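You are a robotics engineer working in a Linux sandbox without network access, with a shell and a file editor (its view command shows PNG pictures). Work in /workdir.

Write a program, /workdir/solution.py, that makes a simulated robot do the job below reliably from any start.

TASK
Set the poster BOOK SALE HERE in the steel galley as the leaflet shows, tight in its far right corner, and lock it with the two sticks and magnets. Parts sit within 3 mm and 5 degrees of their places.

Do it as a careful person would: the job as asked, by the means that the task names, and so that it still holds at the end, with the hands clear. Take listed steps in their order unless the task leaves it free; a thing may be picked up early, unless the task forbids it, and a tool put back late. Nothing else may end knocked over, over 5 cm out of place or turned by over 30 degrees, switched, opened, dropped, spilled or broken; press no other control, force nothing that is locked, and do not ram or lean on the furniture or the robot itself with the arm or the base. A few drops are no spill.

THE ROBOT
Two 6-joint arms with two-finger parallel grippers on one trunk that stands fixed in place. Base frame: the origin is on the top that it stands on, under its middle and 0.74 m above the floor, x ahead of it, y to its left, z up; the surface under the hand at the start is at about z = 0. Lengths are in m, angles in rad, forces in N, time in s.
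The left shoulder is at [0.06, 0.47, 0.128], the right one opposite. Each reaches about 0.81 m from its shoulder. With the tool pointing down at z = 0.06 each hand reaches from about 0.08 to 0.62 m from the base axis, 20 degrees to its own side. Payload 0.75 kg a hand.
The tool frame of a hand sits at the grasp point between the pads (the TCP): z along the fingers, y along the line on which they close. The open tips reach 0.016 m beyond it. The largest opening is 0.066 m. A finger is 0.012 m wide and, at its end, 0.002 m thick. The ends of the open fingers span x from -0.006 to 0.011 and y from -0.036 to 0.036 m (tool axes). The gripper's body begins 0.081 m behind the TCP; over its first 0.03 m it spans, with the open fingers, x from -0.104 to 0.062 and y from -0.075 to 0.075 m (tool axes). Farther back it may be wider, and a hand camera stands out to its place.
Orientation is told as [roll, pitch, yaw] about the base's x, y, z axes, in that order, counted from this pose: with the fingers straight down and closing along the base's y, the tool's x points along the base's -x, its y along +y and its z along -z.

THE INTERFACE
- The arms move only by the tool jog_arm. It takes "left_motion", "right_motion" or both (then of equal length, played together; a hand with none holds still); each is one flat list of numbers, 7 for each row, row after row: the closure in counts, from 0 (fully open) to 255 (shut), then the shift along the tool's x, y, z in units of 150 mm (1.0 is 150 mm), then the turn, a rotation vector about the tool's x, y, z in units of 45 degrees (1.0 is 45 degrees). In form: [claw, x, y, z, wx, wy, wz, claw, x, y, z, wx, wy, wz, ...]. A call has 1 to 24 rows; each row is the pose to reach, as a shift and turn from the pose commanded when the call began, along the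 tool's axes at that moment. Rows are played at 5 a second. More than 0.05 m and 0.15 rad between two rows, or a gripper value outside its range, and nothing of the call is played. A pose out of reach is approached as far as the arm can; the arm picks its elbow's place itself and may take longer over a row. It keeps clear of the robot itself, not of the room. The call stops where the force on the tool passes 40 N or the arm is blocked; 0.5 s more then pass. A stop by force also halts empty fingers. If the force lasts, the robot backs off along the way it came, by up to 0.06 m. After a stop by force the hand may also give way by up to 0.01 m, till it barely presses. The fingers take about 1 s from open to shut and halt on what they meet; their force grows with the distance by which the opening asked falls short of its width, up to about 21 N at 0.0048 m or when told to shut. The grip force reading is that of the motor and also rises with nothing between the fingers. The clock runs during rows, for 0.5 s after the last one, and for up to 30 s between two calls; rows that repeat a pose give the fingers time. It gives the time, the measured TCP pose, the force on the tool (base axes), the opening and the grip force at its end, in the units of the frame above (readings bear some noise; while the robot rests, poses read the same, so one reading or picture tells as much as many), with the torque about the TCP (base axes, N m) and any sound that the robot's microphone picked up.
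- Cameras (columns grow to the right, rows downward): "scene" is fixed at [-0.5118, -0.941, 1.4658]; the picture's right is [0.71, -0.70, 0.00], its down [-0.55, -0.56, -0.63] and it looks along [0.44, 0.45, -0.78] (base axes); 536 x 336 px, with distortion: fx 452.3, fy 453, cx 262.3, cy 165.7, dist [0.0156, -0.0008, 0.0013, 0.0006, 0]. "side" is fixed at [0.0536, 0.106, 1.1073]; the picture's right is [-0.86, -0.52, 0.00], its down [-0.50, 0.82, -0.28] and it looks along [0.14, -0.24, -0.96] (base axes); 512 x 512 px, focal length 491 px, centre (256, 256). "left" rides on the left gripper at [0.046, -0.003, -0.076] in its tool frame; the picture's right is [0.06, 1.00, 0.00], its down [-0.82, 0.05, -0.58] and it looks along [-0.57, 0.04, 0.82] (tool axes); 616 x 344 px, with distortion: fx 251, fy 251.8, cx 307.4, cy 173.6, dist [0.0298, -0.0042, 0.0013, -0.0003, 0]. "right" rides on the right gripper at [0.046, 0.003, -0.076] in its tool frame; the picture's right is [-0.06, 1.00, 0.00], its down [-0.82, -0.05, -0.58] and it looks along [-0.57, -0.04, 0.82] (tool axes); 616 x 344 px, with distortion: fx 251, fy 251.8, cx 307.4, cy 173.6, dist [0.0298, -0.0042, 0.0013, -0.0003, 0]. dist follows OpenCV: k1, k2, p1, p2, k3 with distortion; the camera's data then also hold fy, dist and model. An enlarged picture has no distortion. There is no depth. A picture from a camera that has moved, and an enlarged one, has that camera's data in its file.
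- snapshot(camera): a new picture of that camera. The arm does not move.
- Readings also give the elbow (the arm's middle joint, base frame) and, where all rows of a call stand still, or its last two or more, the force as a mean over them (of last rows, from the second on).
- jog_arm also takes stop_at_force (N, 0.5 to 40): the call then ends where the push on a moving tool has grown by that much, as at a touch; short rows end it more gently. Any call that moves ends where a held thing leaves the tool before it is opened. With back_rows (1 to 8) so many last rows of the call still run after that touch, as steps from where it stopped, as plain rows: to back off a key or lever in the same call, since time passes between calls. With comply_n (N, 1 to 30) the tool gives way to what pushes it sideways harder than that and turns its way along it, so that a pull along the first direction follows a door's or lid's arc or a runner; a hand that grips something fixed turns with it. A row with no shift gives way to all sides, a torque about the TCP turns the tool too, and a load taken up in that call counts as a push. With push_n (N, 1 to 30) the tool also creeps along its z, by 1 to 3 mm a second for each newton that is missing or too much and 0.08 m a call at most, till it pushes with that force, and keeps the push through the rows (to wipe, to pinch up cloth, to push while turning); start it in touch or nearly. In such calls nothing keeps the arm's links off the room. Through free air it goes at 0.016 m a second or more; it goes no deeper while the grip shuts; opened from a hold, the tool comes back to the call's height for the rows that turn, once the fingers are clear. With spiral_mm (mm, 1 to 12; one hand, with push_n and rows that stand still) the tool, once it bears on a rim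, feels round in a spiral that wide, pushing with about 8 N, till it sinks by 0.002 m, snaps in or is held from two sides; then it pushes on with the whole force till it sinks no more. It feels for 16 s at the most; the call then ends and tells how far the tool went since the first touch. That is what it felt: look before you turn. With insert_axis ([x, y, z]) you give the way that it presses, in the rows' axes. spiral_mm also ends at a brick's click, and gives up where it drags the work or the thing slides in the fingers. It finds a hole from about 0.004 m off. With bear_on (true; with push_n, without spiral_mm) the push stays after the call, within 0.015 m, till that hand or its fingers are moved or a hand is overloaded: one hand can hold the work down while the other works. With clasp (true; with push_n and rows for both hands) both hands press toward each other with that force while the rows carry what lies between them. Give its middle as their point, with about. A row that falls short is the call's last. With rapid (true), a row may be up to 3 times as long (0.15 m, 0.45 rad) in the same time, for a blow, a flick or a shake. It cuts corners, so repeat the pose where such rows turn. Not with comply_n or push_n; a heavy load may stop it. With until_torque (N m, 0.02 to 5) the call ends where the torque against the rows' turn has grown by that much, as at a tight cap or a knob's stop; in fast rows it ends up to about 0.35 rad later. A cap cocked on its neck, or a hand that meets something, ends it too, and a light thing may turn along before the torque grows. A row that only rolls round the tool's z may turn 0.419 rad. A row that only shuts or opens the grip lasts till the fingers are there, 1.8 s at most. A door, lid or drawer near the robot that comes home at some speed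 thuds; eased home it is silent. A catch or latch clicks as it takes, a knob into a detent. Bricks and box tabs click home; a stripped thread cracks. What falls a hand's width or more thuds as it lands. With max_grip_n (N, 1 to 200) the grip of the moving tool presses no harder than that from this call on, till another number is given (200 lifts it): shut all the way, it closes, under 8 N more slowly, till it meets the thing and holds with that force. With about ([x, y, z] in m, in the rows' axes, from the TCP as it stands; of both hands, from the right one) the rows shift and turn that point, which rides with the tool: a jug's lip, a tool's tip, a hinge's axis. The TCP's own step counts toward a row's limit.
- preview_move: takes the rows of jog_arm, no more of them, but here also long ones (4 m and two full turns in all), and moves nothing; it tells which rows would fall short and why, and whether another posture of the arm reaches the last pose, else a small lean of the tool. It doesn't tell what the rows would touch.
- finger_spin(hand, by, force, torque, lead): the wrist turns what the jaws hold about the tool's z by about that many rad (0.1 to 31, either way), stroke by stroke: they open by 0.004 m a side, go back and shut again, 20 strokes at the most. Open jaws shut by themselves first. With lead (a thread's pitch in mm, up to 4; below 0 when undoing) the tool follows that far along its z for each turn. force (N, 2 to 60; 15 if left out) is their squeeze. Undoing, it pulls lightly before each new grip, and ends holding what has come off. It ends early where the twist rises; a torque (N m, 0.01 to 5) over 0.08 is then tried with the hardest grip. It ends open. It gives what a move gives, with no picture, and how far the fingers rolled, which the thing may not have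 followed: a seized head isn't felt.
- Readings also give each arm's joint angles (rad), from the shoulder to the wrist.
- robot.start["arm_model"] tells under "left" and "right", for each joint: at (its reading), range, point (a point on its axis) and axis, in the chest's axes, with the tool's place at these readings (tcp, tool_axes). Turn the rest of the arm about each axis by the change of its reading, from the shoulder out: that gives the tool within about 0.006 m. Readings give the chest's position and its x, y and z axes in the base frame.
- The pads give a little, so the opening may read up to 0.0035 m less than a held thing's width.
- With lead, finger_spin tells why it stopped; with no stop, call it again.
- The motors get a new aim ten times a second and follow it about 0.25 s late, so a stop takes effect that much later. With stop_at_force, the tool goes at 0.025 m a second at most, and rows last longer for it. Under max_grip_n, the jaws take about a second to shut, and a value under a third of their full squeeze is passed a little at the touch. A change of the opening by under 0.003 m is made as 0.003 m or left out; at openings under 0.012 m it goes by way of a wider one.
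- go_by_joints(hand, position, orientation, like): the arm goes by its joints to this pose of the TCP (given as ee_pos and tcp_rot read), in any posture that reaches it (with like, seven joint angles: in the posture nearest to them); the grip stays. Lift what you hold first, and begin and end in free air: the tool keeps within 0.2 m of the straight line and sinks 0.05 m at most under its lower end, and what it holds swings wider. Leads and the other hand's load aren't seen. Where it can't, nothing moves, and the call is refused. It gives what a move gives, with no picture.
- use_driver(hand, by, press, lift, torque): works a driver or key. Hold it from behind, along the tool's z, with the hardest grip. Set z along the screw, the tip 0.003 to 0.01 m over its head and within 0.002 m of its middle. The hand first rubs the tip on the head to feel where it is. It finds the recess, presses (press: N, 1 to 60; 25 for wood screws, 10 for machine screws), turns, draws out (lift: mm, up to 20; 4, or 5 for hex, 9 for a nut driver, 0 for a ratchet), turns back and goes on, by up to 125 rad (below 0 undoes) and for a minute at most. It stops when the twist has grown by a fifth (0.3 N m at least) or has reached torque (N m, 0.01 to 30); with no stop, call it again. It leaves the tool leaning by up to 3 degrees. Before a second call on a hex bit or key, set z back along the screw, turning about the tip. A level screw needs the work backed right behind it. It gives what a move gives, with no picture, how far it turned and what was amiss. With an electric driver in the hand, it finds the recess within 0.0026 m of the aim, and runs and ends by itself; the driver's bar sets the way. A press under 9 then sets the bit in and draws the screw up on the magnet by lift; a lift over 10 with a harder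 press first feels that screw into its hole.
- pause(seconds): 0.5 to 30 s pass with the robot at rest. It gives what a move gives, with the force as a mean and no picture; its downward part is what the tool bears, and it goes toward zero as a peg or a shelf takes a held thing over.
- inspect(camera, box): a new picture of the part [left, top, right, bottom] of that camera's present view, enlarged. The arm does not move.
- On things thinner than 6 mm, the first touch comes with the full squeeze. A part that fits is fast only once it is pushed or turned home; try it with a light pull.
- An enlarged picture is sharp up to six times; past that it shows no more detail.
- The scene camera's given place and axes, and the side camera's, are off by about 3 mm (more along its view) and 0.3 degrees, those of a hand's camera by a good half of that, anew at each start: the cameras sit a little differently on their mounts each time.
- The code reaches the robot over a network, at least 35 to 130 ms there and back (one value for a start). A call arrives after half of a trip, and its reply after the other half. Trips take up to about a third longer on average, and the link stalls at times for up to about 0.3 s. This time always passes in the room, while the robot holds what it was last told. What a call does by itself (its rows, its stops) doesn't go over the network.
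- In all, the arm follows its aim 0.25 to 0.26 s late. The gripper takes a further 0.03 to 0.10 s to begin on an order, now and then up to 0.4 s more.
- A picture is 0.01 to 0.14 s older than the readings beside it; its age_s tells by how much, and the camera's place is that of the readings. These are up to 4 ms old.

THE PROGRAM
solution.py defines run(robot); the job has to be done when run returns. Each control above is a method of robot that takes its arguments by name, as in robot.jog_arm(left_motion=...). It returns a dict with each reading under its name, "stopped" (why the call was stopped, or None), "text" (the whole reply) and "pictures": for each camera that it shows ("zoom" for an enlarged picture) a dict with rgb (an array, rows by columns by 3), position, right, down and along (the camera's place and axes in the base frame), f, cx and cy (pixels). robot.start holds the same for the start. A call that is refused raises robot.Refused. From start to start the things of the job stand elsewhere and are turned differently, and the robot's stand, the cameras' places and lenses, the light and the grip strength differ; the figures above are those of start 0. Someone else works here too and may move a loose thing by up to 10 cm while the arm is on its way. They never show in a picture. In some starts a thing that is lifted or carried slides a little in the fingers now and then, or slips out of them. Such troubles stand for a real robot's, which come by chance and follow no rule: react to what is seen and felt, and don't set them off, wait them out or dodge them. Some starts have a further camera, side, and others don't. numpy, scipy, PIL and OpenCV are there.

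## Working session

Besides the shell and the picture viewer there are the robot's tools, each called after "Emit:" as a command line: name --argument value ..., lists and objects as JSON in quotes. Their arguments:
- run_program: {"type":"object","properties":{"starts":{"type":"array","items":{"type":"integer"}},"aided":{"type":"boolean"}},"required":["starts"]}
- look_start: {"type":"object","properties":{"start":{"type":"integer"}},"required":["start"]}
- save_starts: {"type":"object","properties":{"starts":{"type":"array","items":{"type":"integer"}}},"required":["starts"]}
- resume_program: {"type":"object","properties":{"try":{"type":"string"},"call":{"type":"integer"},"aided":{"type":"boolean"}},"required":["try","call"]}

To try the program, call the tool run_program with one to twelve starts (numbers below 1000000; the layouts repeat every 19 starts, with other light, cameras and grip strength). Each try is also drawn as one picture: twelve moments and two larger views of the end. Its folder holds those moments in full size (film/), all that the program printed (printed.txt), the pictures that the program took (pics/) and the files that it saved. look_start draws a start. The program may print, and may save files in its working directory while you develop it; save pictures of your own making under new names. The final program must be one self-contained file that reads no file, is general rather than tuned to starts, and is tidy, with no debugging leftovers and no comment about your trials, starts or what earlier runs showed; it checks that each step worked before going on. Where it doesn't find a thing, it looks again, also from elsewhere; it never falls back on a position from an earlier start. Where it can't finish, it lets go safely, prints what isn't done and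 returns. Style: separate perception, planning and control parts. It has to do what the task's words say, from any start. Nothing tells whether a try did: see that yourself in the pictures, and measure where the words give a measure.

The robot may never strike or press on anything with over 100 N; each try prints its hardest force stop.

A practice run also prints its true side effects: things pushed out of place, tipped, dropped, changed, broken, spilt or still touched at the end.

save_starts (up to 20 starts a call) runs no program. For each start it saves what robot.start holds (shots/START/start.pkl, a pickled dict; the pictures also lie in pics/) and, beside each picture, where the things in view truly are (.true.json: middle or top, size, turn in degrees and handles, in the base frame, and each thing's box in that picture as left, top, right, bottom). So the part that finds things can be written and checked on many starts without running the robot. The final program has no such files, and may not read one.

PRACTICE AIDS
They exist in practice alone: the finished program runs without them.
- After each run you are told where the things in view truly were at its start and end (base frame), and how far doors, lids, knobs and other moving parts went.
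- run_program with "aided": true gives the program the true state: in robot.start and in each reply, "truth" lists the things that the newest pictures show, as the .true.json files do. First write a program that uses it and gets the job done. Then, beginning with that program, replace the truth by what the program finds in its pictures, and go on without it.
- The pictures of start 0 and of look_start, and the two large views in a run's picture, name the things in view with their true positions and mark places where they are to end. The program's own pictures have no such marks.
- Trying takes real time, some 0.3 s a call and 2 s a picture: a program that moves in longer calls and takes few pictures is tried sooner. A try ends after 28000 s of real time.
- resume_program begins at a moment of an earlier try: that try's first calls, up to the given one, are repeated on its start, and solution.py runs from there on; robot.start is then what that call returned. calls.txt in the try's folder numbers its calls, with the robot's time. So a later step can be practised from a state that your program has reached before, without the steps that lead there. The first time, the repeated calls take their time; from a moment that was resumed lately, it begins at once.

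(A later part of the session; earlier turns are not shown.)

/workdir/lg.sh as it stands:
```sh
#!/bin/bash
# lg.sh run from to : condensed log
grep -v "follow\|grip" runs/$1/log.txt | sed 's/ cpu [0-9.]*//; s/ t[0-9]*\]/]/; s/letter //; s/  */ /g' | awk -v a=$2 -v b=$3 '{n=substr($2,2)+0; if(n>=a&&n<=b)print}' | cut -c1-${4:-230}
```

```bash
cd /workdir; cat src/8_job.py; 
```

```text
# ======================================================================================
# The job
# ======================================================================================

class Stuck(Exception):
    """The job cannot be finished."""


class Job:
    """Looks, does the first step of the leaflet that is not yet right, and looks again."""

    TIGHT, STILL_TIGHT, ALLOWED = 1.2 * MM, 1.9 * MM, 2.6 * MM

    def __init__(self, robot):
        self.arms = [Arm(robot, "right"), Arm(robot, "left")]
        self.scene = Scene()
        self.planner = Planner(self.scene, self.arms)
        self.slots = leaflet_steps()
        self.done = set()
        self.tries = Counter()
        self.carrying = None  # the transfer under way
        self.load = None  # the held part, in the tool frame
        self.looked_from = None  # the hand and the pose of the latest look, while nothing has moved since
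        self.approaches = 0
        self.surveyed = False
        self.reached = 0  # how many of the slots have been right so far

    # ---- moving about and looking

    def travel(self, arm, goal, gap=None):
        self.looked_from = None
        if arm.command is None:
            arm.take_command()
        if norm(offset(goal, arm.pose) * [1, 1, 0.5, 0.1, 0.1, 0.1]) > 0.08:
            arm.model.local_fix = np.eye(4)
        route = self.planner.route(arm, goal, self.load)
        if route is None:
            raise Interrupted("no route")
        if route[0][2, 3] > arm.pose[2, 3] + 10 * MM:
            arm.follow(route[:1])
        arm.follow(route[1:], gap)

    def park(self, arm):
        home = tool_pose(arm.model.shoulder + [0.2, 0, 0.06], 0, 0)
        if norm(offset(home, arm.pose)[:3]) > 0.04:
            self.travel(arm, home, FULL_GAP)

    def go(self, arm, goal):
        """Brings one hand to a pose, with the other out of its way."""
        self.park(self.arms[1 - self.arms.index(arm)])
        self.travel(arm, goal, None if self.load else FULL_GAP)

    def look(self, arm):
        arm.model.local_fix = np.eye(4)
        view = arm.shoot().view()
        expected = view.T
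        if self.load:
            self.scene.measure_load(view, arm.pose, self.load)
        emptied = [slot for slot in self.slots if slot in self.done and slot not in self.filled()]
        self.scene.observe(view, [Body(slot.kind, self.scene.galley.T @ slot.T) for slot in emptied])
        arm.model.local_fix = view.T @ inv(expected)
        self.looked_from = arm

    def visit(self, arm, viewpoints):
        """Goes to each (point, height, yaw, lean) in turn that the hand can reach."""
        for point, height, yaw, lean in viewpoints:
            pose = self.planner.viewpoint(arm, point, height, yaw * DEG, lean * DEG)
            if pose is not None:
                self.go(arm, pose)
                yield arm

    @staticmethod
    def sweep(arm, x, facing, height):
        side = arm.model.side
        return [(np.array([x, side * y]), height, facing * side, -10) for y in np.arange(0.56, -0.05, -0.075)]

    def survey(self):
        """Finds the galley, learns the arms' errors on it, and finds the parts."""
        for height in (0.235, 0.2, 0.27):
            surveys = [self.photograph(arm, height) for arm in self.arms]
            if all(surveys) and calibrate(self.scene, surveys):
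                break
            self.scene.galley = None
            for arm in self.arms:
                arm.model.errors = np.zeros(12)
        else:
            raise Stuck("the galley is not to be found")
        shots = [shot for shots in surveys for shot in shots]
        self.scene.find_leaflet(shot.view() for shot in shots)
        for shot in shots:
            self.scene.observe(shot.view())
        self.scene.lost.clear()
        self.surveyed = True

    def photograph(self, arm, height):
        """Pictures of a hand's half of the table and of the galley from all sides; none if no galley shows."""
        shots, side = [], arm.model.side
        for x in (0.3, 0.42, 0.18):
            shots += [arm.shoot() for _ in self.visit(arm, self.sweep(arm, x, -90, height))][::-1]
            galley, quality = find_galley(shot.view() for shot in shots)
            if quality > 0.2:
                break
        else:
            return []
        middle = apply(galley, [-DEPTH * MM / 2, WIDTH * MM / 2, 0])
        around = [(middle, 0.13, -90 * side, 5), (middle + 0.05 * EX, 0.08, -80 * side, 30),
                  (middle + 0.06 * EX, 0.09, 0, 25), (middle, 0.15, 0, -10), (middle, 0.11, 90 * side, -20)]
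        shots[3:3] = [arm.shoot() for _ in self.visit(arm, around)]
        tips = [(View(shot.picture, arm.model.mount, shot.gap), shot.gap) for shot in shots[:10]]
        arm.model.mount = shifted(arm.model.mount, measure_mount(tips))
        return shots

    def search_near(self, part):
        """Looks all round the place from which a part has gone."""
        for arm in sorted(self.arms, key=lambda arm: norm(arm.model.shoulder - part.centre))[:1]:
            ways = [(0, 0, 0.12), (0, 0, 0.2), (-0.08, 0, 0.17), (0, 0.09, 0.17), (0.08, 0, 0.17), (0, -0.09, 0.17)]
            facing = -60 * arm.model.side
            for _ in self.visit(arm, [(part.centre + [dx, dy, 0], height, facing * (i % 2), -5)
                                      for i, (dx, dy, height) in enumerate(ways)]):
                self.look(arm)
                if part not in self.scene.lost:
                    return
        self.scene.lost.remove(part)

    def search_everywhere(self, kind):
        """Goes over the table again, lower and from elsewhere, till a loose part of that kind shows."""
        self.scene.wanted = kind
        for x, facing in ((0.18, -90), (0.42, -90), (0.3, 90), (0.5, 0), (0.3, 0), (0.12, 0)):
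            for arm in self.arms:
                for _ in self.visit(arm, self.sweep(arm, x, facing, 0.15)):
                    self.look(arm)
                    if self.loose(kind):
                        self.scene.wanted = None
                        return
        raise Stuck(f"no {kind} is to be found")

    # ---- what is to be done next

    def filled(self):
        return occupants(self.scene, self.slots[:self.reached + 1])

    def loose(self, kind):
        placed = self.filled().values()
        return [part for part in self.scene.parts if part.kind == kind and part not in placed]

    def next_plan(self):
        """The first slot that is not known to be right and a plan for it; no slot when all are."""
        for number, slot in enumerate(self.slots):
            if number > self.reached:
                self.reached = number
                if slot.kind == "magnet" and self.slots[number - 1].kind != "magnet":
                    self.scene.doubt_everything()
                    return self.next_plan()
            filled = self.filled()
            part, looks = filled.get(slot), self.tries[slot, "look"]
            fault = "missing" if part is None else self.fault(slot, part)
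            unsure = part and np.trace(part.cov[:2, :2]) > (1.8 * MM) ** 2
            if looks < 3 and (slot in self.done if fault else unsure):
                return slot, self.planner.inspection(apply(self.scene.galley.T, slot.T[:3, 3]), looks)
            if fault:
                self.done.discard(slot)
                return slot, self.remedy(slot, filled, fault)
            if unsure:
                part.cov = spread(1, 0.5, 1, 1)
            self.tries[slot, "look"] = 0
            self.done.add(slot)
        if self.reached < len(self.slots):
            self.reached = len(self.slots)
            self.scene.doubt_everything()
            return self.next_plan()
        return None, None

    def fault(self, slot, part):
        """What is amiss with the part in the slot, if anything."""
        pushes = self.tries[slot, "push"]
        limit = self.STILL_TIGHT if slot in self.done else self.TIGHT
        if pushes >= 4 or self.tries[slot, "all"] >= 8:
            limit = self.ALLOWED
        if max(looseness(self.scene, slot, part, direction) for direction in slot.tight) > limit:
            return "loose" if pushes < 7 else "astray"
        sideways = norm(np.cross(slot.tight[0], misfit(self.scene, slot, part)[:3] * [1, 1, 0]))
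        return "astray" if len(slot.tight) == 1 and sideways > limit + 0.3 * MM else None

    def remedy(self, slot, filled, fault):
        if fault == "loose":
            direction = max(slot.tight, key=lambda direction: looseness(self.scene, slot, filled[slot], direction))
            return self.planner.push(slot, direction, filled)
        if fault == "astray":
            return self.planner.transfer([filled[slot]], slot)
        in_the_way = intruders(self.scene, slot, filled)
        if len(in_the_way) == 1 and in_the_way[0].kind == slot.kind:
            return self.planner.transfer(in_the_way, slot)
        if in_the_way:
            return min(filter(None, map(self.planner.set_aside, in_the_way)), key=lambda plan: plan.cost, default=None)
        if not self.loose(slot.kind):
            self.search_everywhere(slot.kind)
        return self.planner.transfer(self.loose(slot.kind), slot)

    # ---- doing it

    def pick(self, plan):
        plan.arm.descend(plan.part.T @ plan.grasp.T, plan.hover, plan.gap)
        self.take_hold(plan)
        self.scene.parts.remove(plan.part)
        plan.arm.follow([plan.hover])

    def take_hold(self, plan):
        arm = plan.arm
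        arm.grip(0)
        if not -5 * MM < arm.gap - plan.grasp.width < 3 * MM:
            arm.grip(plan.gap)
            raise Interrupted("the grasp missed")
        miss = arm.miss(plan.part.T @ plan.grasp.T) @ arm.pose[:3, :3]
        self.load = Body(plan.part.kind, shifted(inv(plan.grasp.T), -miss * [1, 0, 1]))
        self.carrying = plan

    def hand_over(self):
        """Passes a lying bar to the other hand, which holds it by the faces that are to be its sides."""
        giver, load = self.carrying.arm, self.load
        self.look(giver)
        offer, plan = self.planner.handover(giver, load)
        self.go(giver, offer)
        self.check_load()
        taker, bar = plan.arm, plan.part
        self.travel(taker, plan.hover @ frame(p=-1.5 * HOVER * EZ), FULL_GAP)
        taker.reach(plan.hover, 3 * MM)
        seen = Body(bar.kind, bar.T, spread(4, 4, 2, 2))
        fit_alone(taker.shoot().view(), seen, [], 8)
        if seen.score > 0.6:
            bar.T = seen.T
        taker.descend(bar.T @ plan.grasp.T, plan.hover, plan.gap)
        self.take_hold(plan)
        giver.grip(plan.gap)
        giver.follow([giver.pose @ frame(p=-2 * HOVER * EZ)])
        bar.T = planar(bar.centre, 0)
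        plan.setbacks = 9  # it goes to a free spot

    def deliver(self):
        """Carries the held part over its place, looks at both, and sets it down."""
        plan, load, arm = self.carrying, self.load, self.carrying.arm
        for attempt in range(4):
            landing = self.planner.landing_of(arm, load, plan)
            if attempt and norm(offset(landing.hover, arm.pose) * [1, 1, 0.5, 0.1, 0.1, 0.1]) < 15 * MM:
                break
            self.go(arm, landing.hover)
            self.check_load()
            grasped = load.T
            self.look(arm)
            if plan.is_nudge and norm(offset(load.T, grasped) * [1, 1, 1, 0.05, 0.05, 0.05]) < 5 * MM:
                load.T = grasped  # the arm errs alike in lifting and in setting down on the same spot
        plan.setbacks += 1
        arm.descend(landing.low, landing.hover)
        self.check_load()
        home = shifted(landing.rest @ inv(load.T), 2 * MM * landing.slide)
        arm.follow([shifted(home, 2.5 * MM * EZ), shifted(home, -2 * MM * EZ)], force=landing.slide - EZ, pace=6 * MM)
        self.let_go(landing.rest, landing.gap)
        self.withdraw(arm)

    def check_load(self):
        if self.carrying.arm.gap < self.carrying.grasp.width - 5.5 * MM:
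            raise Interrupted("the part has slipped out")

    def let_go(self, T, gap):
        part, arm = self.carrying.part, self.carrying.arm
        part.T, part.cov = T, spread(2, 0.5, 1, 2)
        part.T = part.squared()
        self.scene.parts.append(part)
        self.scene.disturb(part.corners())
        self.carrying = self.load = None
        arm.grip(gap)

    def push(self, slot, plan):
        arm = plan.arm
        arm.descend(plan.start, plan.hover, plan.gap)
        force = min(1 + self.tries[slot, "push"], 4) + 5 * any(each.kind == "magnet" for each in plan.parts)
        arm.follow([shifted(plan.end, 1.5 * MM * plan.direction)], force=force * plan.direction, pace=7 * MM)
        for each, part in plan.parts.items():
            along = self.scene.galley.T[:3, :3] @ misfit(self.scene, each, part)[:3] @ plan.direction
            part.T, part.cov = shifted(part.T, -along * plan.direction), spread(2, 0.5, 1, 3)
        self.scene.disturb(np.vstack([part.corners() for part in plan.parts.values()]))
        self.withdraw(arm, -6 * MM * plan.direction)

    def withdraw(self, arm, back=np.zeros(3)):
        """Lifts the hand off the work, opens it and looks at the result."""
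        clear = shifted(arm.pose, back)
        arm.follow([clear, shifted(clear, 25 * MM * EZ), shifted(clear, HOVER * EZ)])
        arm.grip(FULL_GAP)
        self.look(arm)

    def step(self):
        """Does one thing toward the goal; tells whether the goal is reached."""
        if not self.surveyed:
            self.survey()
        elif self.load and self.load.shape.is_bar and self.carrying.part.is_tumbled:
            self.hand_over()
        elif self.load:
            self.deliver()
        elif self.scene.lost:
            self.search_near(self.scene.lost[0])
        else:
            slot, plan = self.next_plan()
            if slot is None:
                return True
            if plan is None or self.tries[slot, "all"] > 30:
                raise Stuck(f"no way was found to set {slot.name}")
            self.carry_out(slot, plan)
        return False

    def carry_out(self, slot, plan):
        """Goes above the work and looks; acts only on a plan that was made from such a look."""
        near = norm(offset(plan.hover, plan.arm.pose) * [1, 1, 0.5, 0.1, 0.1, 0.1]) < 25 * MM
        is_look = type(plan) is Look
        try:
            if is_look or not (near and self.looked_from is plan.arm):
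                self.approaches += 1
                self.tries[slot, "all"] += self.approaches > 4
                self.tries[slot, "look"] += is_look
                self.go(plan.arm, plan.hover)
                self.look(plan.arm)
                return
            self.approaches, self.looked_from = 0, None
            self.tries[slot, "all"] += 1
            self.tries[slot, "push"] = self.tries[slot, "push"] + 1 if isinstance(plan, Push) else 0
            self.tries[slot, "look"] = 0
            if isinstance(plan, Push):
                self.push(slot, plan)
            else:
                self.pick(plan)
        except Interrupted:
            self.planner.failures.append(plan.hover)
            raise

    def recover(self):
        """After a setback: brings the hands up, and finds out what they hold and what has changed."""
        for arm in self.arms:
            low = arm.pose[2, 3] < 0.06
            if low:
                self.scene.disturb(apply(arm.pose, FINGERTIP)[None])
            if arm.command is None:
                arm.take_command()
            elif low:
                arm.follow([shifted(arm.pose, HOVER * EZ)])
            holder = self.carrying and self.carrying.arm is arm
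            if holder and arm.gap < self.carrying.grasp.width - 5.5 * MM:
                self.carrying.part.T = arm.pose @ self.load.T
                self.scene.lose(self.carrying.part)
                self.carrying = self.load = None
            elif holder or not (low and self.surveyed):
                continue
            arm.grip(FULL_GAP)
            self.look(arm)

    def work(self):
        setbacks, shaken = 0, True
        for _ in range(600):
            try:
                if shaken:
                    self.recover()
                shaken = False
                if self.step():
                    return
            except Interrupted as reason:
                print("Setback:", reason)
                setbacks, shaken = setbacks + 1, True
                if setbacks > 40:
                    break
        raise Stuck("too many tries")

    def retire(self):
        """Sets down what is still held, on a free spot, and draws the hands back."""
        for _ in range(4):
            try:
                self.recover()
                if self.load:
                    self.carrying.setbacks = 9
                    self.deliver()
                for arm in self.arms:
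                    self.park(arm)
                return
            except Interrupted as reason:
                print("Setback:", reason)


def run(robot):
    job = Job(robot)
    try:
        job.work()
        print("The poster is set and locked.")
    except Stuck as reason:
        print(f"Stopped: {reason}. Not done:", ", ".join(slot.name for slot in job.slots if slot not in job.done))
    job.retire()
```

```bash
cd /workdir; cat dbg/rec.py dbg/full.py; cat dv.py; cat see.py st.py; grep "TUMBLED\|RIGHTED\|HANDOVER\|RECOVER\|GONE\|NEW\|no plan" runs/013_start11/log.txt | cut -c1-220
```

```text
import os as _os, pickle as _pk, time as _time, traceback as _tb
np.set_printoptions(precision=1, suppress=True, linewidth=200)
class Recorder:
    def __init__(s, robot):
        s.r=robot; s.Refused=robot.Refused; s.start=robot.start; s.f=open('calls.pkl','wb'); s.n=0; s.npic=0; s.t=0
        _pk.dump({k:v for k,v in robot.start.items() if k!='pictures'}|{'pictures':{c:{k:v for k,v in p.items() if k!='rgb'} for c,p in robot.start['pictures'].items()}},s.f)
    def __getattr__(s, name):
        def call(**kw):
            s.n+=1
            try: r=getattr(s.r,name)(**kw)
            except s.Refused as e:
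                _pk.dump((name,kw,str(e)),s.f); raise
            s.t=r.get('t',s.t)
            c={k:v for k,v in r.items() if k!='pictures'}
            c['pictures']={cam:{k:v for k,v in p.items() if k!='rgb'}|{'sum':int(p['rgb'].sum())} for cam,p in (r.get('pictures') or {}).items()}
            s.npic+=len(c['pictures'])
            _pk.dump((name,kw,c),s.f); s.f.flush()
            return r
        return call
REC=None
LOG=open('log.txt','w') if 'runs' in _os.getcwd() else None
def say(*a):
    print(f'[{REC.n} p{REC.npic} t{REC.t:.0f}]' if REC else '',*a,file=LOG,flush=True)
_run=run
def run(robot):
    global REC
    REC=Recorder(robot); t0=_time.time()
    try: _run(REC)
    except Exception: _tb.print_exc(); print(_tb.format_exc()[-900:])
    print('wall %.0f cpu %.0f calls %d pics %d MB %d'%(_time.time()-t0,_time.process_time(),REC.n,REC.npic,__import__('resource').getrusage(0).ru_maxrss/1024))
_follow=Arm.follow
def follow(s,poses,gap=None,force=None,pace=0.042):
    d=offset(poses[-1],s.pose)
    _follow(s,poses,gap,force,pace)
    say('   follow',s.hand[0],d[:3]*1e3,'to',apply(poses[-1],FINGERTIP)*1e3,'miss',s.miss(poses[-1])*1e3,'rot %.1f'%(norm(offset(poses[-1],s.pose)[3:])/DEG),'F' if force is not None else '','gap %.1f'%(s.gap*1e3))
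Arm.follow=follow
LOOKS=open('looks.pkl','wb') if LOG else None
def desc(p): return "%s(%s y%.0f t%.0f s%.2f b%.1f)"%(p.kind," ".join("%.0f"%v for v in p.centre*1e3),yaw_of(p.T)/DEG,np.arccos(np.clip(p.T[2,2],-1,1))/DEG,p.score,p.belief)
def pack(p): return (p.kind,p.T,p.cov,p.belief,p.score,p.sharpest)
_look=Job.look
def look(s,arm):
    sc=s.scene; before=list(sc.parts); t=_time.process_time()
    state=dict(pic=REC.npic,hand=arm.hand,parts=[pack(p) for p in sc.parts],galley=sc.galley.T,board=sc.board.T,leaflet=[(l.T,l.shape.boxes[0]) for l in sc.leaflet],load=s.load and pack(s.load),errors=arm.model.errors,mount=arm.model.mount,read_mount=arm.model.read_mount,gap=arm.gap)
    if LOOKS: _pk.dump(state,LOOKS); LOOKS.flush()
    L=s.load and s.load.T
    _look(s,arm)
    F=arm.model.local_fix; tip=apply(arm.pose,FINGERTIP)
    say('  look',arm.hand[0],'fix',(apply(F,tip)-tip)*1e3,'%.1f'%(norm(logm(F[:3,:3]))/DEG),'cpu %.1f'%(_time.process_time()-t),
        ('load %s %s s%.2f'%(offset(s.load.T,L)[:3]*1e3,offset(s.load.T,L)[3:]/DEG,s.load.score)) if s.load else '',
        *['GONE '+desc(p) for p in before if p not in sc.parts],*['NEW '+desc(p) for p in sc.parts if p not in before],
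        '|',*['%s %.1f %.1f %.1f s%.2f;'%(k.kind[:4],*misfit(sc,k,p)[:2]*1e3,misfit(sc,k,p)[5]/DEG,p.score) for k,p in list(s.filled().items())[-3:]])
Job.look=look
_np=Job.next_plan
def next_plan(s):
    t=_time.process_time(); slot,p=_np(s); t='cpu %.1f'%(_time.process_time()-t)
    if p is None: say('plan',slot and slot.name,None)
    elif type(p) is Look: say('plan',slot.name,'LOOK',p.arm.hand,'cost %.1f'%p.cost)
    elif isinstance(p,Push): say('plan',slot.name,'PUSH',p.arm.hand,'cost %.1f'%p.cost,p.direction,'gap %.0f lean %.0f'%(p.gap*1e3,np.arccos(-p.start[2,2])/DEG),[k.kind for k in p.parts],t)
    else: say('plan',slot.name,'FETCH' if p.tight else 'RELAY',p.arm.hand,'cost %.1f'%p.cost,desc(p.part),'w %.0f gap %.0f lean %.0f'%(p.grasp.width*1e3,p.gap*1e3,np.arcsin(-p.grasp.T[2,0])/DEG),t)
    return slot,p
Job.next_plan=next_plan
_survey=Job.survey
def survey(s):
    _survey(s); say('galley',s.scene.galley.centre*1e3,*[desc(p) for p in s.scene.parts])
Job.survey=survey
_rec=Job.recover
def recover(s):
    say('RECOVER',repr(getattr(s,'why',None))); _rec(s)
Job.recover=recover
_step=Job.step
def step(s):
    try: return _step(s)
    except Interrupted as e: s.why=str(e)[:200]; raise
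Job.step=step
_grip=Arm.grip
def grip(s,gap):
    _grip(s,gap); say('   grip %.0f -> %.1f'%(gap*1e3,s.gap*1e3))
Arm.grip=grip
import os
os.environ['OPENBLAS_NUM_THREADS']='1'
import subprocess,pickle,json,time,sys
subprocess.run(['python','/workdir/build.py'])
from prog import *
import prog
from tools import mosaic
np.set_printoptions(precision=2,suppress=True,linewidth=170)
def truth(s): return json.load(open(f'/workdir/shots/{s%19}/pics/000_side.true.json'))['things']
def kind_of(n):
    return n.split()[1].upper() if 'block' in n else 'strip' if 'strip' in n else 'side stick' if 'side' in n else 'foot stick' if 'foot' in n else 'magnet' if 'magnet' in n else None
def draw(view,bodies,others=(),scale=2,tint=True):
    im=cv2.resize(np.clip(view.rgb[:,:,::-1]*1.25,0,255).astype(np.uint8),None,fx=scale,fy=scale,interpolation=cv2.INTER_CUBIC)
    if tint: im[cv2.resize(view.free,None,fx=scale,fy=scale,interpolation=cv2.INTER_NEAREST)==0,0]=90
    if not bodies: return im
    e=expected_edges(view,bodies,list(others))
    if len(e.owner):
        d,w,t=match_edges(view,e,3)
        hit=(np.minimum(w*2,1)*np.exp(-0.5*d**2)).max(1)
        for u,h in zip(e.pixels,hit): cv2.circle(im,tuple(((u+.5)*scale*8-4).astype(int).tolist()),int(5+1.5*scale),(0,255,0) if h>.5 else (0,0,255),-1,cv2.LINE_AA,3)
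    for b in bodies:
        if b.kind in SHAPES: cv2.putText(im,b.kind[:5],tuple((view.project(b.centre)*scale+[8,-8]).astype(int).tolist()),0,0.25*scale+.1,(255,255,255),1)
    return im
import glob
def load_calls(d):
    f=open(d+'/calls.pkl','rb'); start=pickle.load(f); calls=[]
    while True:
        try: calls.append(pickle.load(f))
        except EOFError: break
    files=sorted(glob.glob(d+'/pics/*.png'))
    files=[x for x in files if x.endswith(('_left.png','_right.png'))]
    n=sum(len(c[2]['pictures']) for c in calls if isinstance(c[2],dict))
    files=files[len(files)-n:] if len(files)>=n else files
    i=0
    for c in calls:
        if isinstance(c[2],dict):
            for p in c[2]['pictures'].values(): p['file']=files[i] if i<len(files) else None; i+=1
    return start,calls
def with_rgb(p):
    p=dict(p); p['rgb']=cv2.imread(p['file'])[:,:,::-1].copy(); assert int(p['rgb'].sum())==p['sum']; return p
class End(BaseException): pass
class Replay:
    class Refused(Exception): pass
    def __init__(s,d,until=10**9,strict=True): s.start,s.calls=load_calls(d); s.n=0; s.until=until; s.npic=0; s.t=0; s.strict=strict
    def __getattr__(s,name):
        def call(**kw):
            while not s.strict and s.n<len(s.calls) and name=='snapshot' and s.calls[s.n][0]!=name: s.n+=1
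            if s.n>=min(s.until,len(s.calls)): raise End()
            if s.calls[s.n][0]!=name:
                if s.strict: print('diverged at',s.n); raise End()
                return s.last
            n,k,r=s.calls[s.n]; s.n+=1
            if isinstance(r,str): raise s.Refused(r)
            r=dict(r); r['pictures']={c:with_rgb(p) for c,p in r['pictures'].items()}; s.npic+=len(r['pictures'])
            if name!='snapshot': s.last=r; s.t=r['t']
            return r
        return call
def compare(scene,s,verbose=False):
    T=[t for t in truth(s) if kind_of(t['name'])]; used=[]; errs=[]; out=[]
    for t in T:
        k=kind_of(t['name']); c=[p for p in scene.parts if p.kind==k and norm(p.centre-t['centre'])<0.03]
        if not c: out.append(f"MISSING {k} {t['centre']} tilt {t['tilt']}"); continue
        p=min(c,key=lambda p:norm(p.centre-t['centre'])); used.append(p); per=360 if k in GLYPHS and k!='O' else 180
        dy=(yaw_of(p.T)/DEG-t['yaw']+per/2)%per-per/2; e=(p.centre-t['centre'])*1e3; errs.append(np.r_[e,dy if abs(dy)<90 else 0])
        if verbose or norm(e)>9 or abs(dy)>6 or abs(tilt_of(p.T)/DEG-t['tilt'])>4: out.append(f"{k} e={e.round(1)} dyaw={dy:.0f} tilt {tilt_of(p.T)/DEG:.0f}/{t['tilt']} sc {p.score:.2f}")
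    errs=np.array(errs)
    print(s,'mean',errs.mean(0),'sd',errs.std(0),'extra',[(p.kind,(p.centre*1e3).round().astype(int).tolist(),round(tilt_of(p.T)/DEG)) for p in scene.parts if p not in used]); 
    for o in out: print('    ',o)
def load_looks(d):
    start,calls=load_calls(d); pics=[p for c in calls if isinstance(c[2],dict) for p in c[2]['pictures'].values()]
    f=open(d+'/looks.pkl','rb'); L={}
    while True:
        try: l=pickle.load(f)
        except EOFError: break
        if l['pic']<len(pics): l['picture']=pics[l['pic']]; l['start']=start; L[l['pic']+1]=l
    return L
def unpack(t):
    b=Body(t[0],t[1],t[2]); b.belief=t[3]; b.score=t[4]; b.sharpest=t[5] if len(t)>5 else 1; return b
def restore(l):
    sc=Scene(); sc.set_galley(l['galley']); sc.board.T=l['board']; sc.parts=[unpack(t) for t in l['parts']]
    sc.leaflet=[Body('leaflet',T,shape=Shape(TABLE,[b/MM])) for T,b in l['leaflet']]
    m=ArmModel(l['hand'],l['start']); m.errors=l['errors']; m.mount=l['mount']; m.read_mount=l['read_mount']
    pic=with_rgb(l['picture']); q=m.solve(camera_pose(pic)@inv(m.read_mount))
    return sc,Shot(pic,m,q,l['gap']),l['load'] and unpack(l['load'])
def redo(l):
    sc,shot,load=restore(l); v=shot.view(); tool=shot.model.true_pose(shot.q); extra=[]
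    if load: 
        free=v.free.copy(); sc.measure_load(v,tool,load)
    sc.observe(v)
    if load: v.free=free; extra=[Body(load.kind,v.T@inv(shot.model.mount)@load.T)]
    return sc,v,extra
def desc(p): return '%s(%s y%.0f t%.0f s%.2f b%.1f)'%(p.kind,' '.join('%.0f'%v for v in p.centre*1e3),yaw_of(p.T)/DEG,tilt_of(p.T)/DEG,p.score,p.belief)
def occ(sc): return ' '.join('%s %.1f %.1f %.1f s%.2f;'%(k.kind[:4],*misfit(sc,k,p)[:2]*1e3,misfit(sc,k,p)[5]/DEG,p.score) for k,p in occupants(sc,leaflet_steps()).items())
# see.py rundir n[:x0,y0,x1,y1] ...   env RAW=1 adds the raw crop, S=scale, C=cols
from dv import *
L=load_looks(glob.glob('runs/'+sys.argv[1])[0]); ims=[]; S=float(os.environ.get('S',1.5))
for a in sys.argv[2:]:
    n,*c=a.split(':'); sc,v,extra=redo(L[int(n)]); print(n,occ(sc))
    sc_=int(np.ceil(S)); 
    for bodies in ([[]] if os.environ.get('RAW') else [])+([] if os.environ.get('RAW')=='only' else [[sc.galley,sc.board]+[p for p in sc.parts if v.share_seen(p)>0.05]+extra]):
        im=draw(v,bodies,[sc.chocks()],sc_,tint=not c)
        if c: x0,y0,x1,y1=[int(u)*sc_ for u in c[0].split(',')]; im=im[y0:y1,x0:x1]
        im=cv2.resize(im,None,fx=S/sc_,fy=S/sc_,interpolation=cv2.INTER_AREA); cv2.putText(im,n,(4,16),0,.6,(255,255,0),2); ims.append(im)
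mosaic(ims,int(os.environ.get('C',2)),'tmp/a.png')
# st.py run n : state (occupants) after look n
from dv import *
L=load_looks(glob.glob('runs/'+sys.argv[1])[0])
for n in map(int,sys.argv[2:]):
    sc,v,extra=redo(L[n]); print(n,occ(sc)); print('    ',[desc(p) for p in sc.parts if p not in occupants(sc,leaflet_steps()).values() and sc.in_galley(p.centre,0.02)])
[0 p0 t0] RECOVER None
[94 p33 t144] TUMBLED True magnet(159 -1 14 y-90 t0 s0.88 b0.0) True
[98 p34 t156]   look l fix [ 0.7 -1.6  1.4] 0.4 cpu 0.7  NEW magnet(157 -0 15 y90 t4 s0.85 b0.0) |
[98 p34 t156] RIGHTED magnet magnet(443 410 23 y167 t0 s0.94 b0.0) magnet(157 -0 15 y90 t4 s0.85 b0.0)
[100 p35 t161]   look l fix [ 1.6 -0.7  0.2] 0.2 cpu 0.5  NEW side stick(137 663 16 y166 t8 s0.58 b0.0) |
[113 p37 t182] TUMBLED True strip(340 185 17 y0 t0 s0.94 b2.2) True
[115 p38 t185]   look l fix [-0.3 -1.   0.3] 0.2 cpu 0.3  NEW strip(341 184 12 y0 t4 s0.98 b0.0) |
[115 p38 t185] RIGHTED strip strip(511 84 15 y-24 t8 s0.82 b0.8) strip(341 184 12 y0 t4 s0.98 b0.0)
[131 p41 t213] TUMBLED True O(279 0 28 y-0 t90 s0.96 b0.0) True
[134 p42 t223]   look l fix [ 0.1 -1.2 -0.6] 0.2 cpu 1.5  NEW O(281 1 28 y-180 t88 s0.98 b0.0) |
[150 p45 t255]   look r fix [-0.6 -1.6 -1.1] 0.4 cpu 0.9  GONE O(280 0 24 y180 t0 s0.18 b0.0) NEW O(278 1 25 y131 t180 s1.00 b0.0) |
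[184 p51 t321] RIGHTED O O(259 389 21 y-1 t0 s0.78 b0.0) O(281 -0 25 y-90 t0 s0.91 b0.0)
[186 p52 t326]   look l fix [ 0.1 -1.  -0.1] 0.2 cpu 0.4  NEW K(187 335 17 y-7 t24 s0.90 b0.0) |
[199 p54 t346] TUMBLED True P(125 181 21 y-90 t90 s0.83 b0.0) True
[201 p55 t350]   look l fix [ 0.8 -2.7  2.8] 0.6 cpu 3.6  NEW P(128 181 21 y-90 t88 s0.99 b0.0) |
[217 p58 t379]   look l fix [-0.2 -3.   2.1] 0.9 cpu 0.8  GONE P(280 60 24 y-90 t0 s0.17 b0.0) NEW P(278 59 24 y0 t180 s1.00 b0.0) |
[253 p64 t454] RIGHTED P P(341 57 25 y90 t0 s0.93 b0.0)
[270 p67 t486] TUMBLED True R(249 -153 24 y-90 t90 s0.89 b0.0) True
[275 p69 t503]   look l fix [-1.4  0.5  0. ] 0.2 cpu 0.9  GONE R(247 -155 27 y-97 t85 s0.00 b0.0) NEW R(254 -238 24 y97 t88 s0.92 b0.0) |
[280 p69 t512] RECOVER 'the grasp missed'
[288 p70 t524] RECOVER 'the grasp missed'
[295 p71 t534] RECOVER 'the grasp missed'
[304 p72 t546] RECOVER 'the grasp missed'
[313 p73 t559] RECOVER 'the grasp missed'
[319 p75 t572] TUMBLED None R(247 -155 27 y-97 t85 s0.00 b0.0) False
[336 p78 t603] RIGHTED R R(250 -157 20 y-89 t0 s0.56 b0.0)
[336 p78 t603] RECOVER 'the grasp missed'
```

```bash
cd /workdir; ./lg.sh 013_start10 51 90 200 | head -70; S=1.3 RAW=only python see.py 013_start10 52 55 56 65 >/dev/null
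```

```text
[172 p51] look r fix [ 0.8 -0.4 0.2] 0.2 |
[172 p51] RIGHTED P P(283 0 25 y-90 t0 s0.86 b0.0)
[172 p51] plan T right cost 1.8 S(247 -256 21 y174 t0 s0.74 b0.0) w 30 gap 54 lean -28 -> 52 [ 190. -270. 22.7]
[174 p52] look r fix [-0.3 -1.2 -0.3] 0.3 GONE S(247 -256 20 y174 t0 s0.00 b0.0) |
[174 p52] plan T right cost 1.0 S(247 -256 20 y174 t0 s0.00 b0.0) w 30 gap 54 lean -28 -> 52 [ 190. -270. 22.7]
[178 p52] RECOVER 'the grasp missed'
[181 p53] look r fix [-0.2 -1.6 -0.3] 0.3 |
[181 p53] plan T right cost 3.0 S(247 -256 20 y174 t0 s0.00 b0.0) w 30 gap 54 lean -28 -> 52 [ 190. -270. 22.7]
[186 p53] RECOVER 'the grasp missed'
[189 p54] look r fix [-0.3 -1.1 -0.5] 0.2 |
[189 p54] plan T right cost 3.1 S(247 -256 20 y174 t0 s0.00 b0.0) w 30 gap 54 lean 42 -> -38 [160. -90. 22.7]
[192 p55] look r fix [ 1.2 0.9 -0.3] 0.2 NEW S(287 -191 20 y7 t180 s0.79 b0.0) |
[192 p55] plan T right cost 2.3 S(247 -256 20 y174 t0 s0.00 b0.0) w 30 gap 54 lean 42 -> -38 [160. -90. 22.7]
[198 p55] RECOVER 'the grasp missed'
[201 p56] look r fix [ 0.8 -0. 0.8] 0.2 |
[201 p56] plan T right cost 4.3 S(247 -256 20 y174 t0 s0.00 b0.0) w 30 gap 54 lean 42 -> -38 [160. -90. 22.7]
[206 p56] RECOVER 'the grasp missed'
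[209 p57] look r fix [1.1 0.4 0.2] 0.3 |
[209 p57] plan T right cost 5.3 S(247 -256 20 y174 t0 s0.00 b0.0) w 30 gap 54 lean -35 -> 45 [160. -90. 22.7]
[212 p58] look r fix [-0.3 -1.4 0.2] 0.4 |
[212 p58] plan T right cost 4.5 S(247 -256 20 y174 t0 s0.00 b0.0) w 30 gap 54 lean -35 -> 45 [160. -90. 22.7]
[219 p58] RECOVER 'the grasp missed'
[222 p59] look r fix [-0.4 -1.1 -0. ] 0.4 |
[222 p59] TUMBLED None S(247 -256 20 y174 t0 s0.00 b0.0) False
[222 p59] plan T right cost 1.9 S(288 -188 20 y147 t180 s0.78 b0.0) w 42 gap 57 lean -28 -> 52 [280. -60. 29.8]
[224 p60] look r fix [ 1. -0.9 0.2] 0.3 |
[224 p60] plan T right cost 1.1 S(288 -188 20 y-64 t180 s0.95 b0.0) w 42 gap 58 lean -28 -> 52 [280. -60. 29.8]
[233 p61] look r fix [ 0.3 -2.2 -0.4] 0.2 load [-0.8 -0.1 2.6] [0. 0.2 0.1] s0.80 |
[240 p62] look r fix [ 0.6 -2.6 -0.2] 0.3 |
[240 p62] plan T left cost 1.8 S(282 -62 28 y90 t90 s0.92 b0.0) w 42 gap 66 lean -28 -> 52 [310. 210. 22.9]
[244 p63] look l fix [-0.2 2.2 -0.8] 0.3 |
[244 p63] plan T left cost 1.1 S(281 -61 28 y91 t89 s0.72 b0.0) w 42 gap 66 lean -27 -> 52 [310. 210. 22.9]
[251 p64] look l fix [-0.1 2.7 -1.1] 0.4 load [0. 0. 0.] [0. 0. 0.] s0.22 |
[259 p65] look l fix [-0.5 1.8 -2.4] 0.5 GONE S(310 210 20 y-90 t0 s0.21 b0.0) NEW S(311 213 20 y-98 t180 s0.74 b0.0) |
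[259 p65] plan T left cost 1.8 S(311 213 20 y-98 t180 s0.74 b0.0) w 30 gap 54 lean -28 -> 52 [370. 0. 35.7]
[261 p66] look l fix [ 0.8 1.1 -0. ] 0.1 GONE magnet(413 270 23 y87 t0 s0.29 b0.0) |
[261 p66] plan T left cost 1.1 S(311 212 21 y177 t180 s0.97 b0.0) w 30 gap 54 lean -28 -> 52 [370. 0. 35.7]
[269 p67] look l fix [-0.2 2.6 -0.8] 0.2 load [-0.1 -0. 1. ] [-0.1 0.1 -0.2] s0.91 |
[277 p68] look l fix [-0.4 3. -0.8] 0.3 |
[279 p69] look l fix [0.3 0.8 0.5] 0.1 NEW magnet(413 274 17 y87 t3 s0.61 b0.0) |
[279 p69] plan T right cost 2.0 S(371 6 34 y180 t90 s0.95 b0.0) w 30 gap 54 lean -28 -> 52 [280. -60. 28.]
[282 p70] look r fix [-0.3 -1.9 -0.3] 0.3 |
[282 p70] plan T right cost 1.3 S(371 4 34 y180 t90 s0.74 b0.0) w 30 gap 54 lean -28 -> 52 [280. -60. 28.]
[290 p71] look r fix [-1. -0.8 0.6] 0.4 load [-0.1 -0.1 -1.8] [-0.2 0. 0.1] s0.87 |
[299 p72] look r fix [ 0.4 -1. 0.5] 0.4 |
[299 p72] RIGHTED S S(284 -59 25 y-90 t0 s0.90 b0.0)
[299 p72] plan T right cost 1.9 F(339 -189 21 y-93 t0 s0.79 b0.0) w 42 gap 66 lean -28 -> 52 [370. 0. 29.8]
[302 p73] look r fix [-0. 0.9 -0.2] 0.2 |
[302 p73] plan T right cost 1.1 F(338 -188 21 y-92 t0 s0.97 b0.0) w 42 gap 66 lean -28 -> 52 [370. 0. 29.8]
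[308 p74] look r fix [ 1.6 -1.8 -0.5] 0.2 load [-0.6 -0.1 -0.7] [ 0.5 0.9 -0. ] s0.89 |
[315 p75] look r fix [ 1.2 -1.7 -0.2] 0.3 |
[315 p75] TUMBLED True F(370 -2 28 y-90 t90 s0.89 b0.0) True
[315 p75] plan T left cost 1.8 F(370 -2 28 y-90 t90 s0.89 b0.0) w 42 gap 66 lean -28 -> 52 [160. 240. 13.9]
[318 p76] look l fix [ 0.5 1.4 -0.6] 0.2 |
[318 p76] plan T left cost 1.0 F(370 -3 28 y-91 t90 s0.88 b0.0) w 42 gap 66 lean -28 -> 52 [160. 240. 13.9]
[324 p77] look l fix [-1.8 2.2 -0.4] 0.4 load [-0.1 -0.8 -0.8] [-0.2 -0.2 -0.4] s0.86 |
[331 p78] look l fix [-2.1 2.4 -0.6] 0.4 |
[331 p78] TUMBLED True F(160 240 11 y138 t180 s0.87 b0.0) True
[333 p79] look l fix [-0.7 1.1 -0.5] 0.3 |
[335 p80] look l fix [-1. -0. -0.1] 0.3 |
[337 p81] look l fix [-0.6 1.3 -0.5] 0.2 |
[339 p82] look l fix [-0.6 0.1 -0. ] 0.2 |
[341 p83] look l fix [-0.2 1.1 0.2] 0.1 GONE magnet(413 274 23 y87 t0 s0.27 b0.0) NEW magnet(416 270 13 y88 t118 s0.89 b0.0) |
[343 p84] look l fix [-0.3 -0.1 -0.3] 0.2 |
[343 p84] RIGHTED F
[343 p84] RECOVER 'the grasp missed'
```

View /workdir/tmp/a.png

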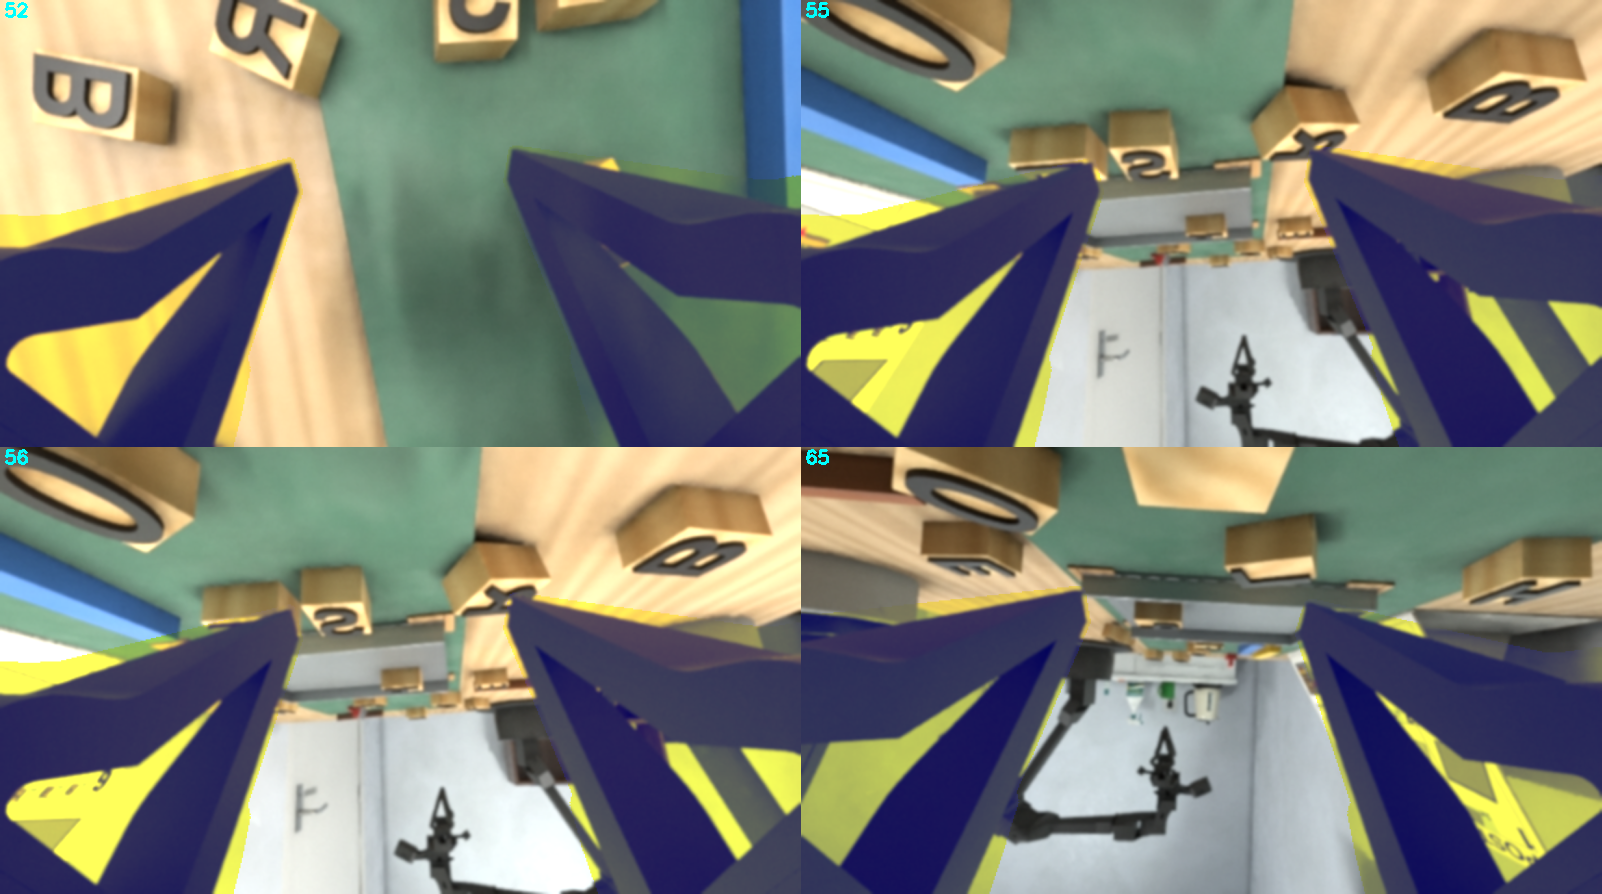

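```bash
cd /workdir; S=1.3 python see.py 013_start10 31 32 33 66 69 83 >/dev/null; cp tmp/a.png tmp/b.png; S=1.3 RAW=only python see.py 013_start10 78 79 80 81 82 84 60 >/dev/null
```

```text
(no output)
```

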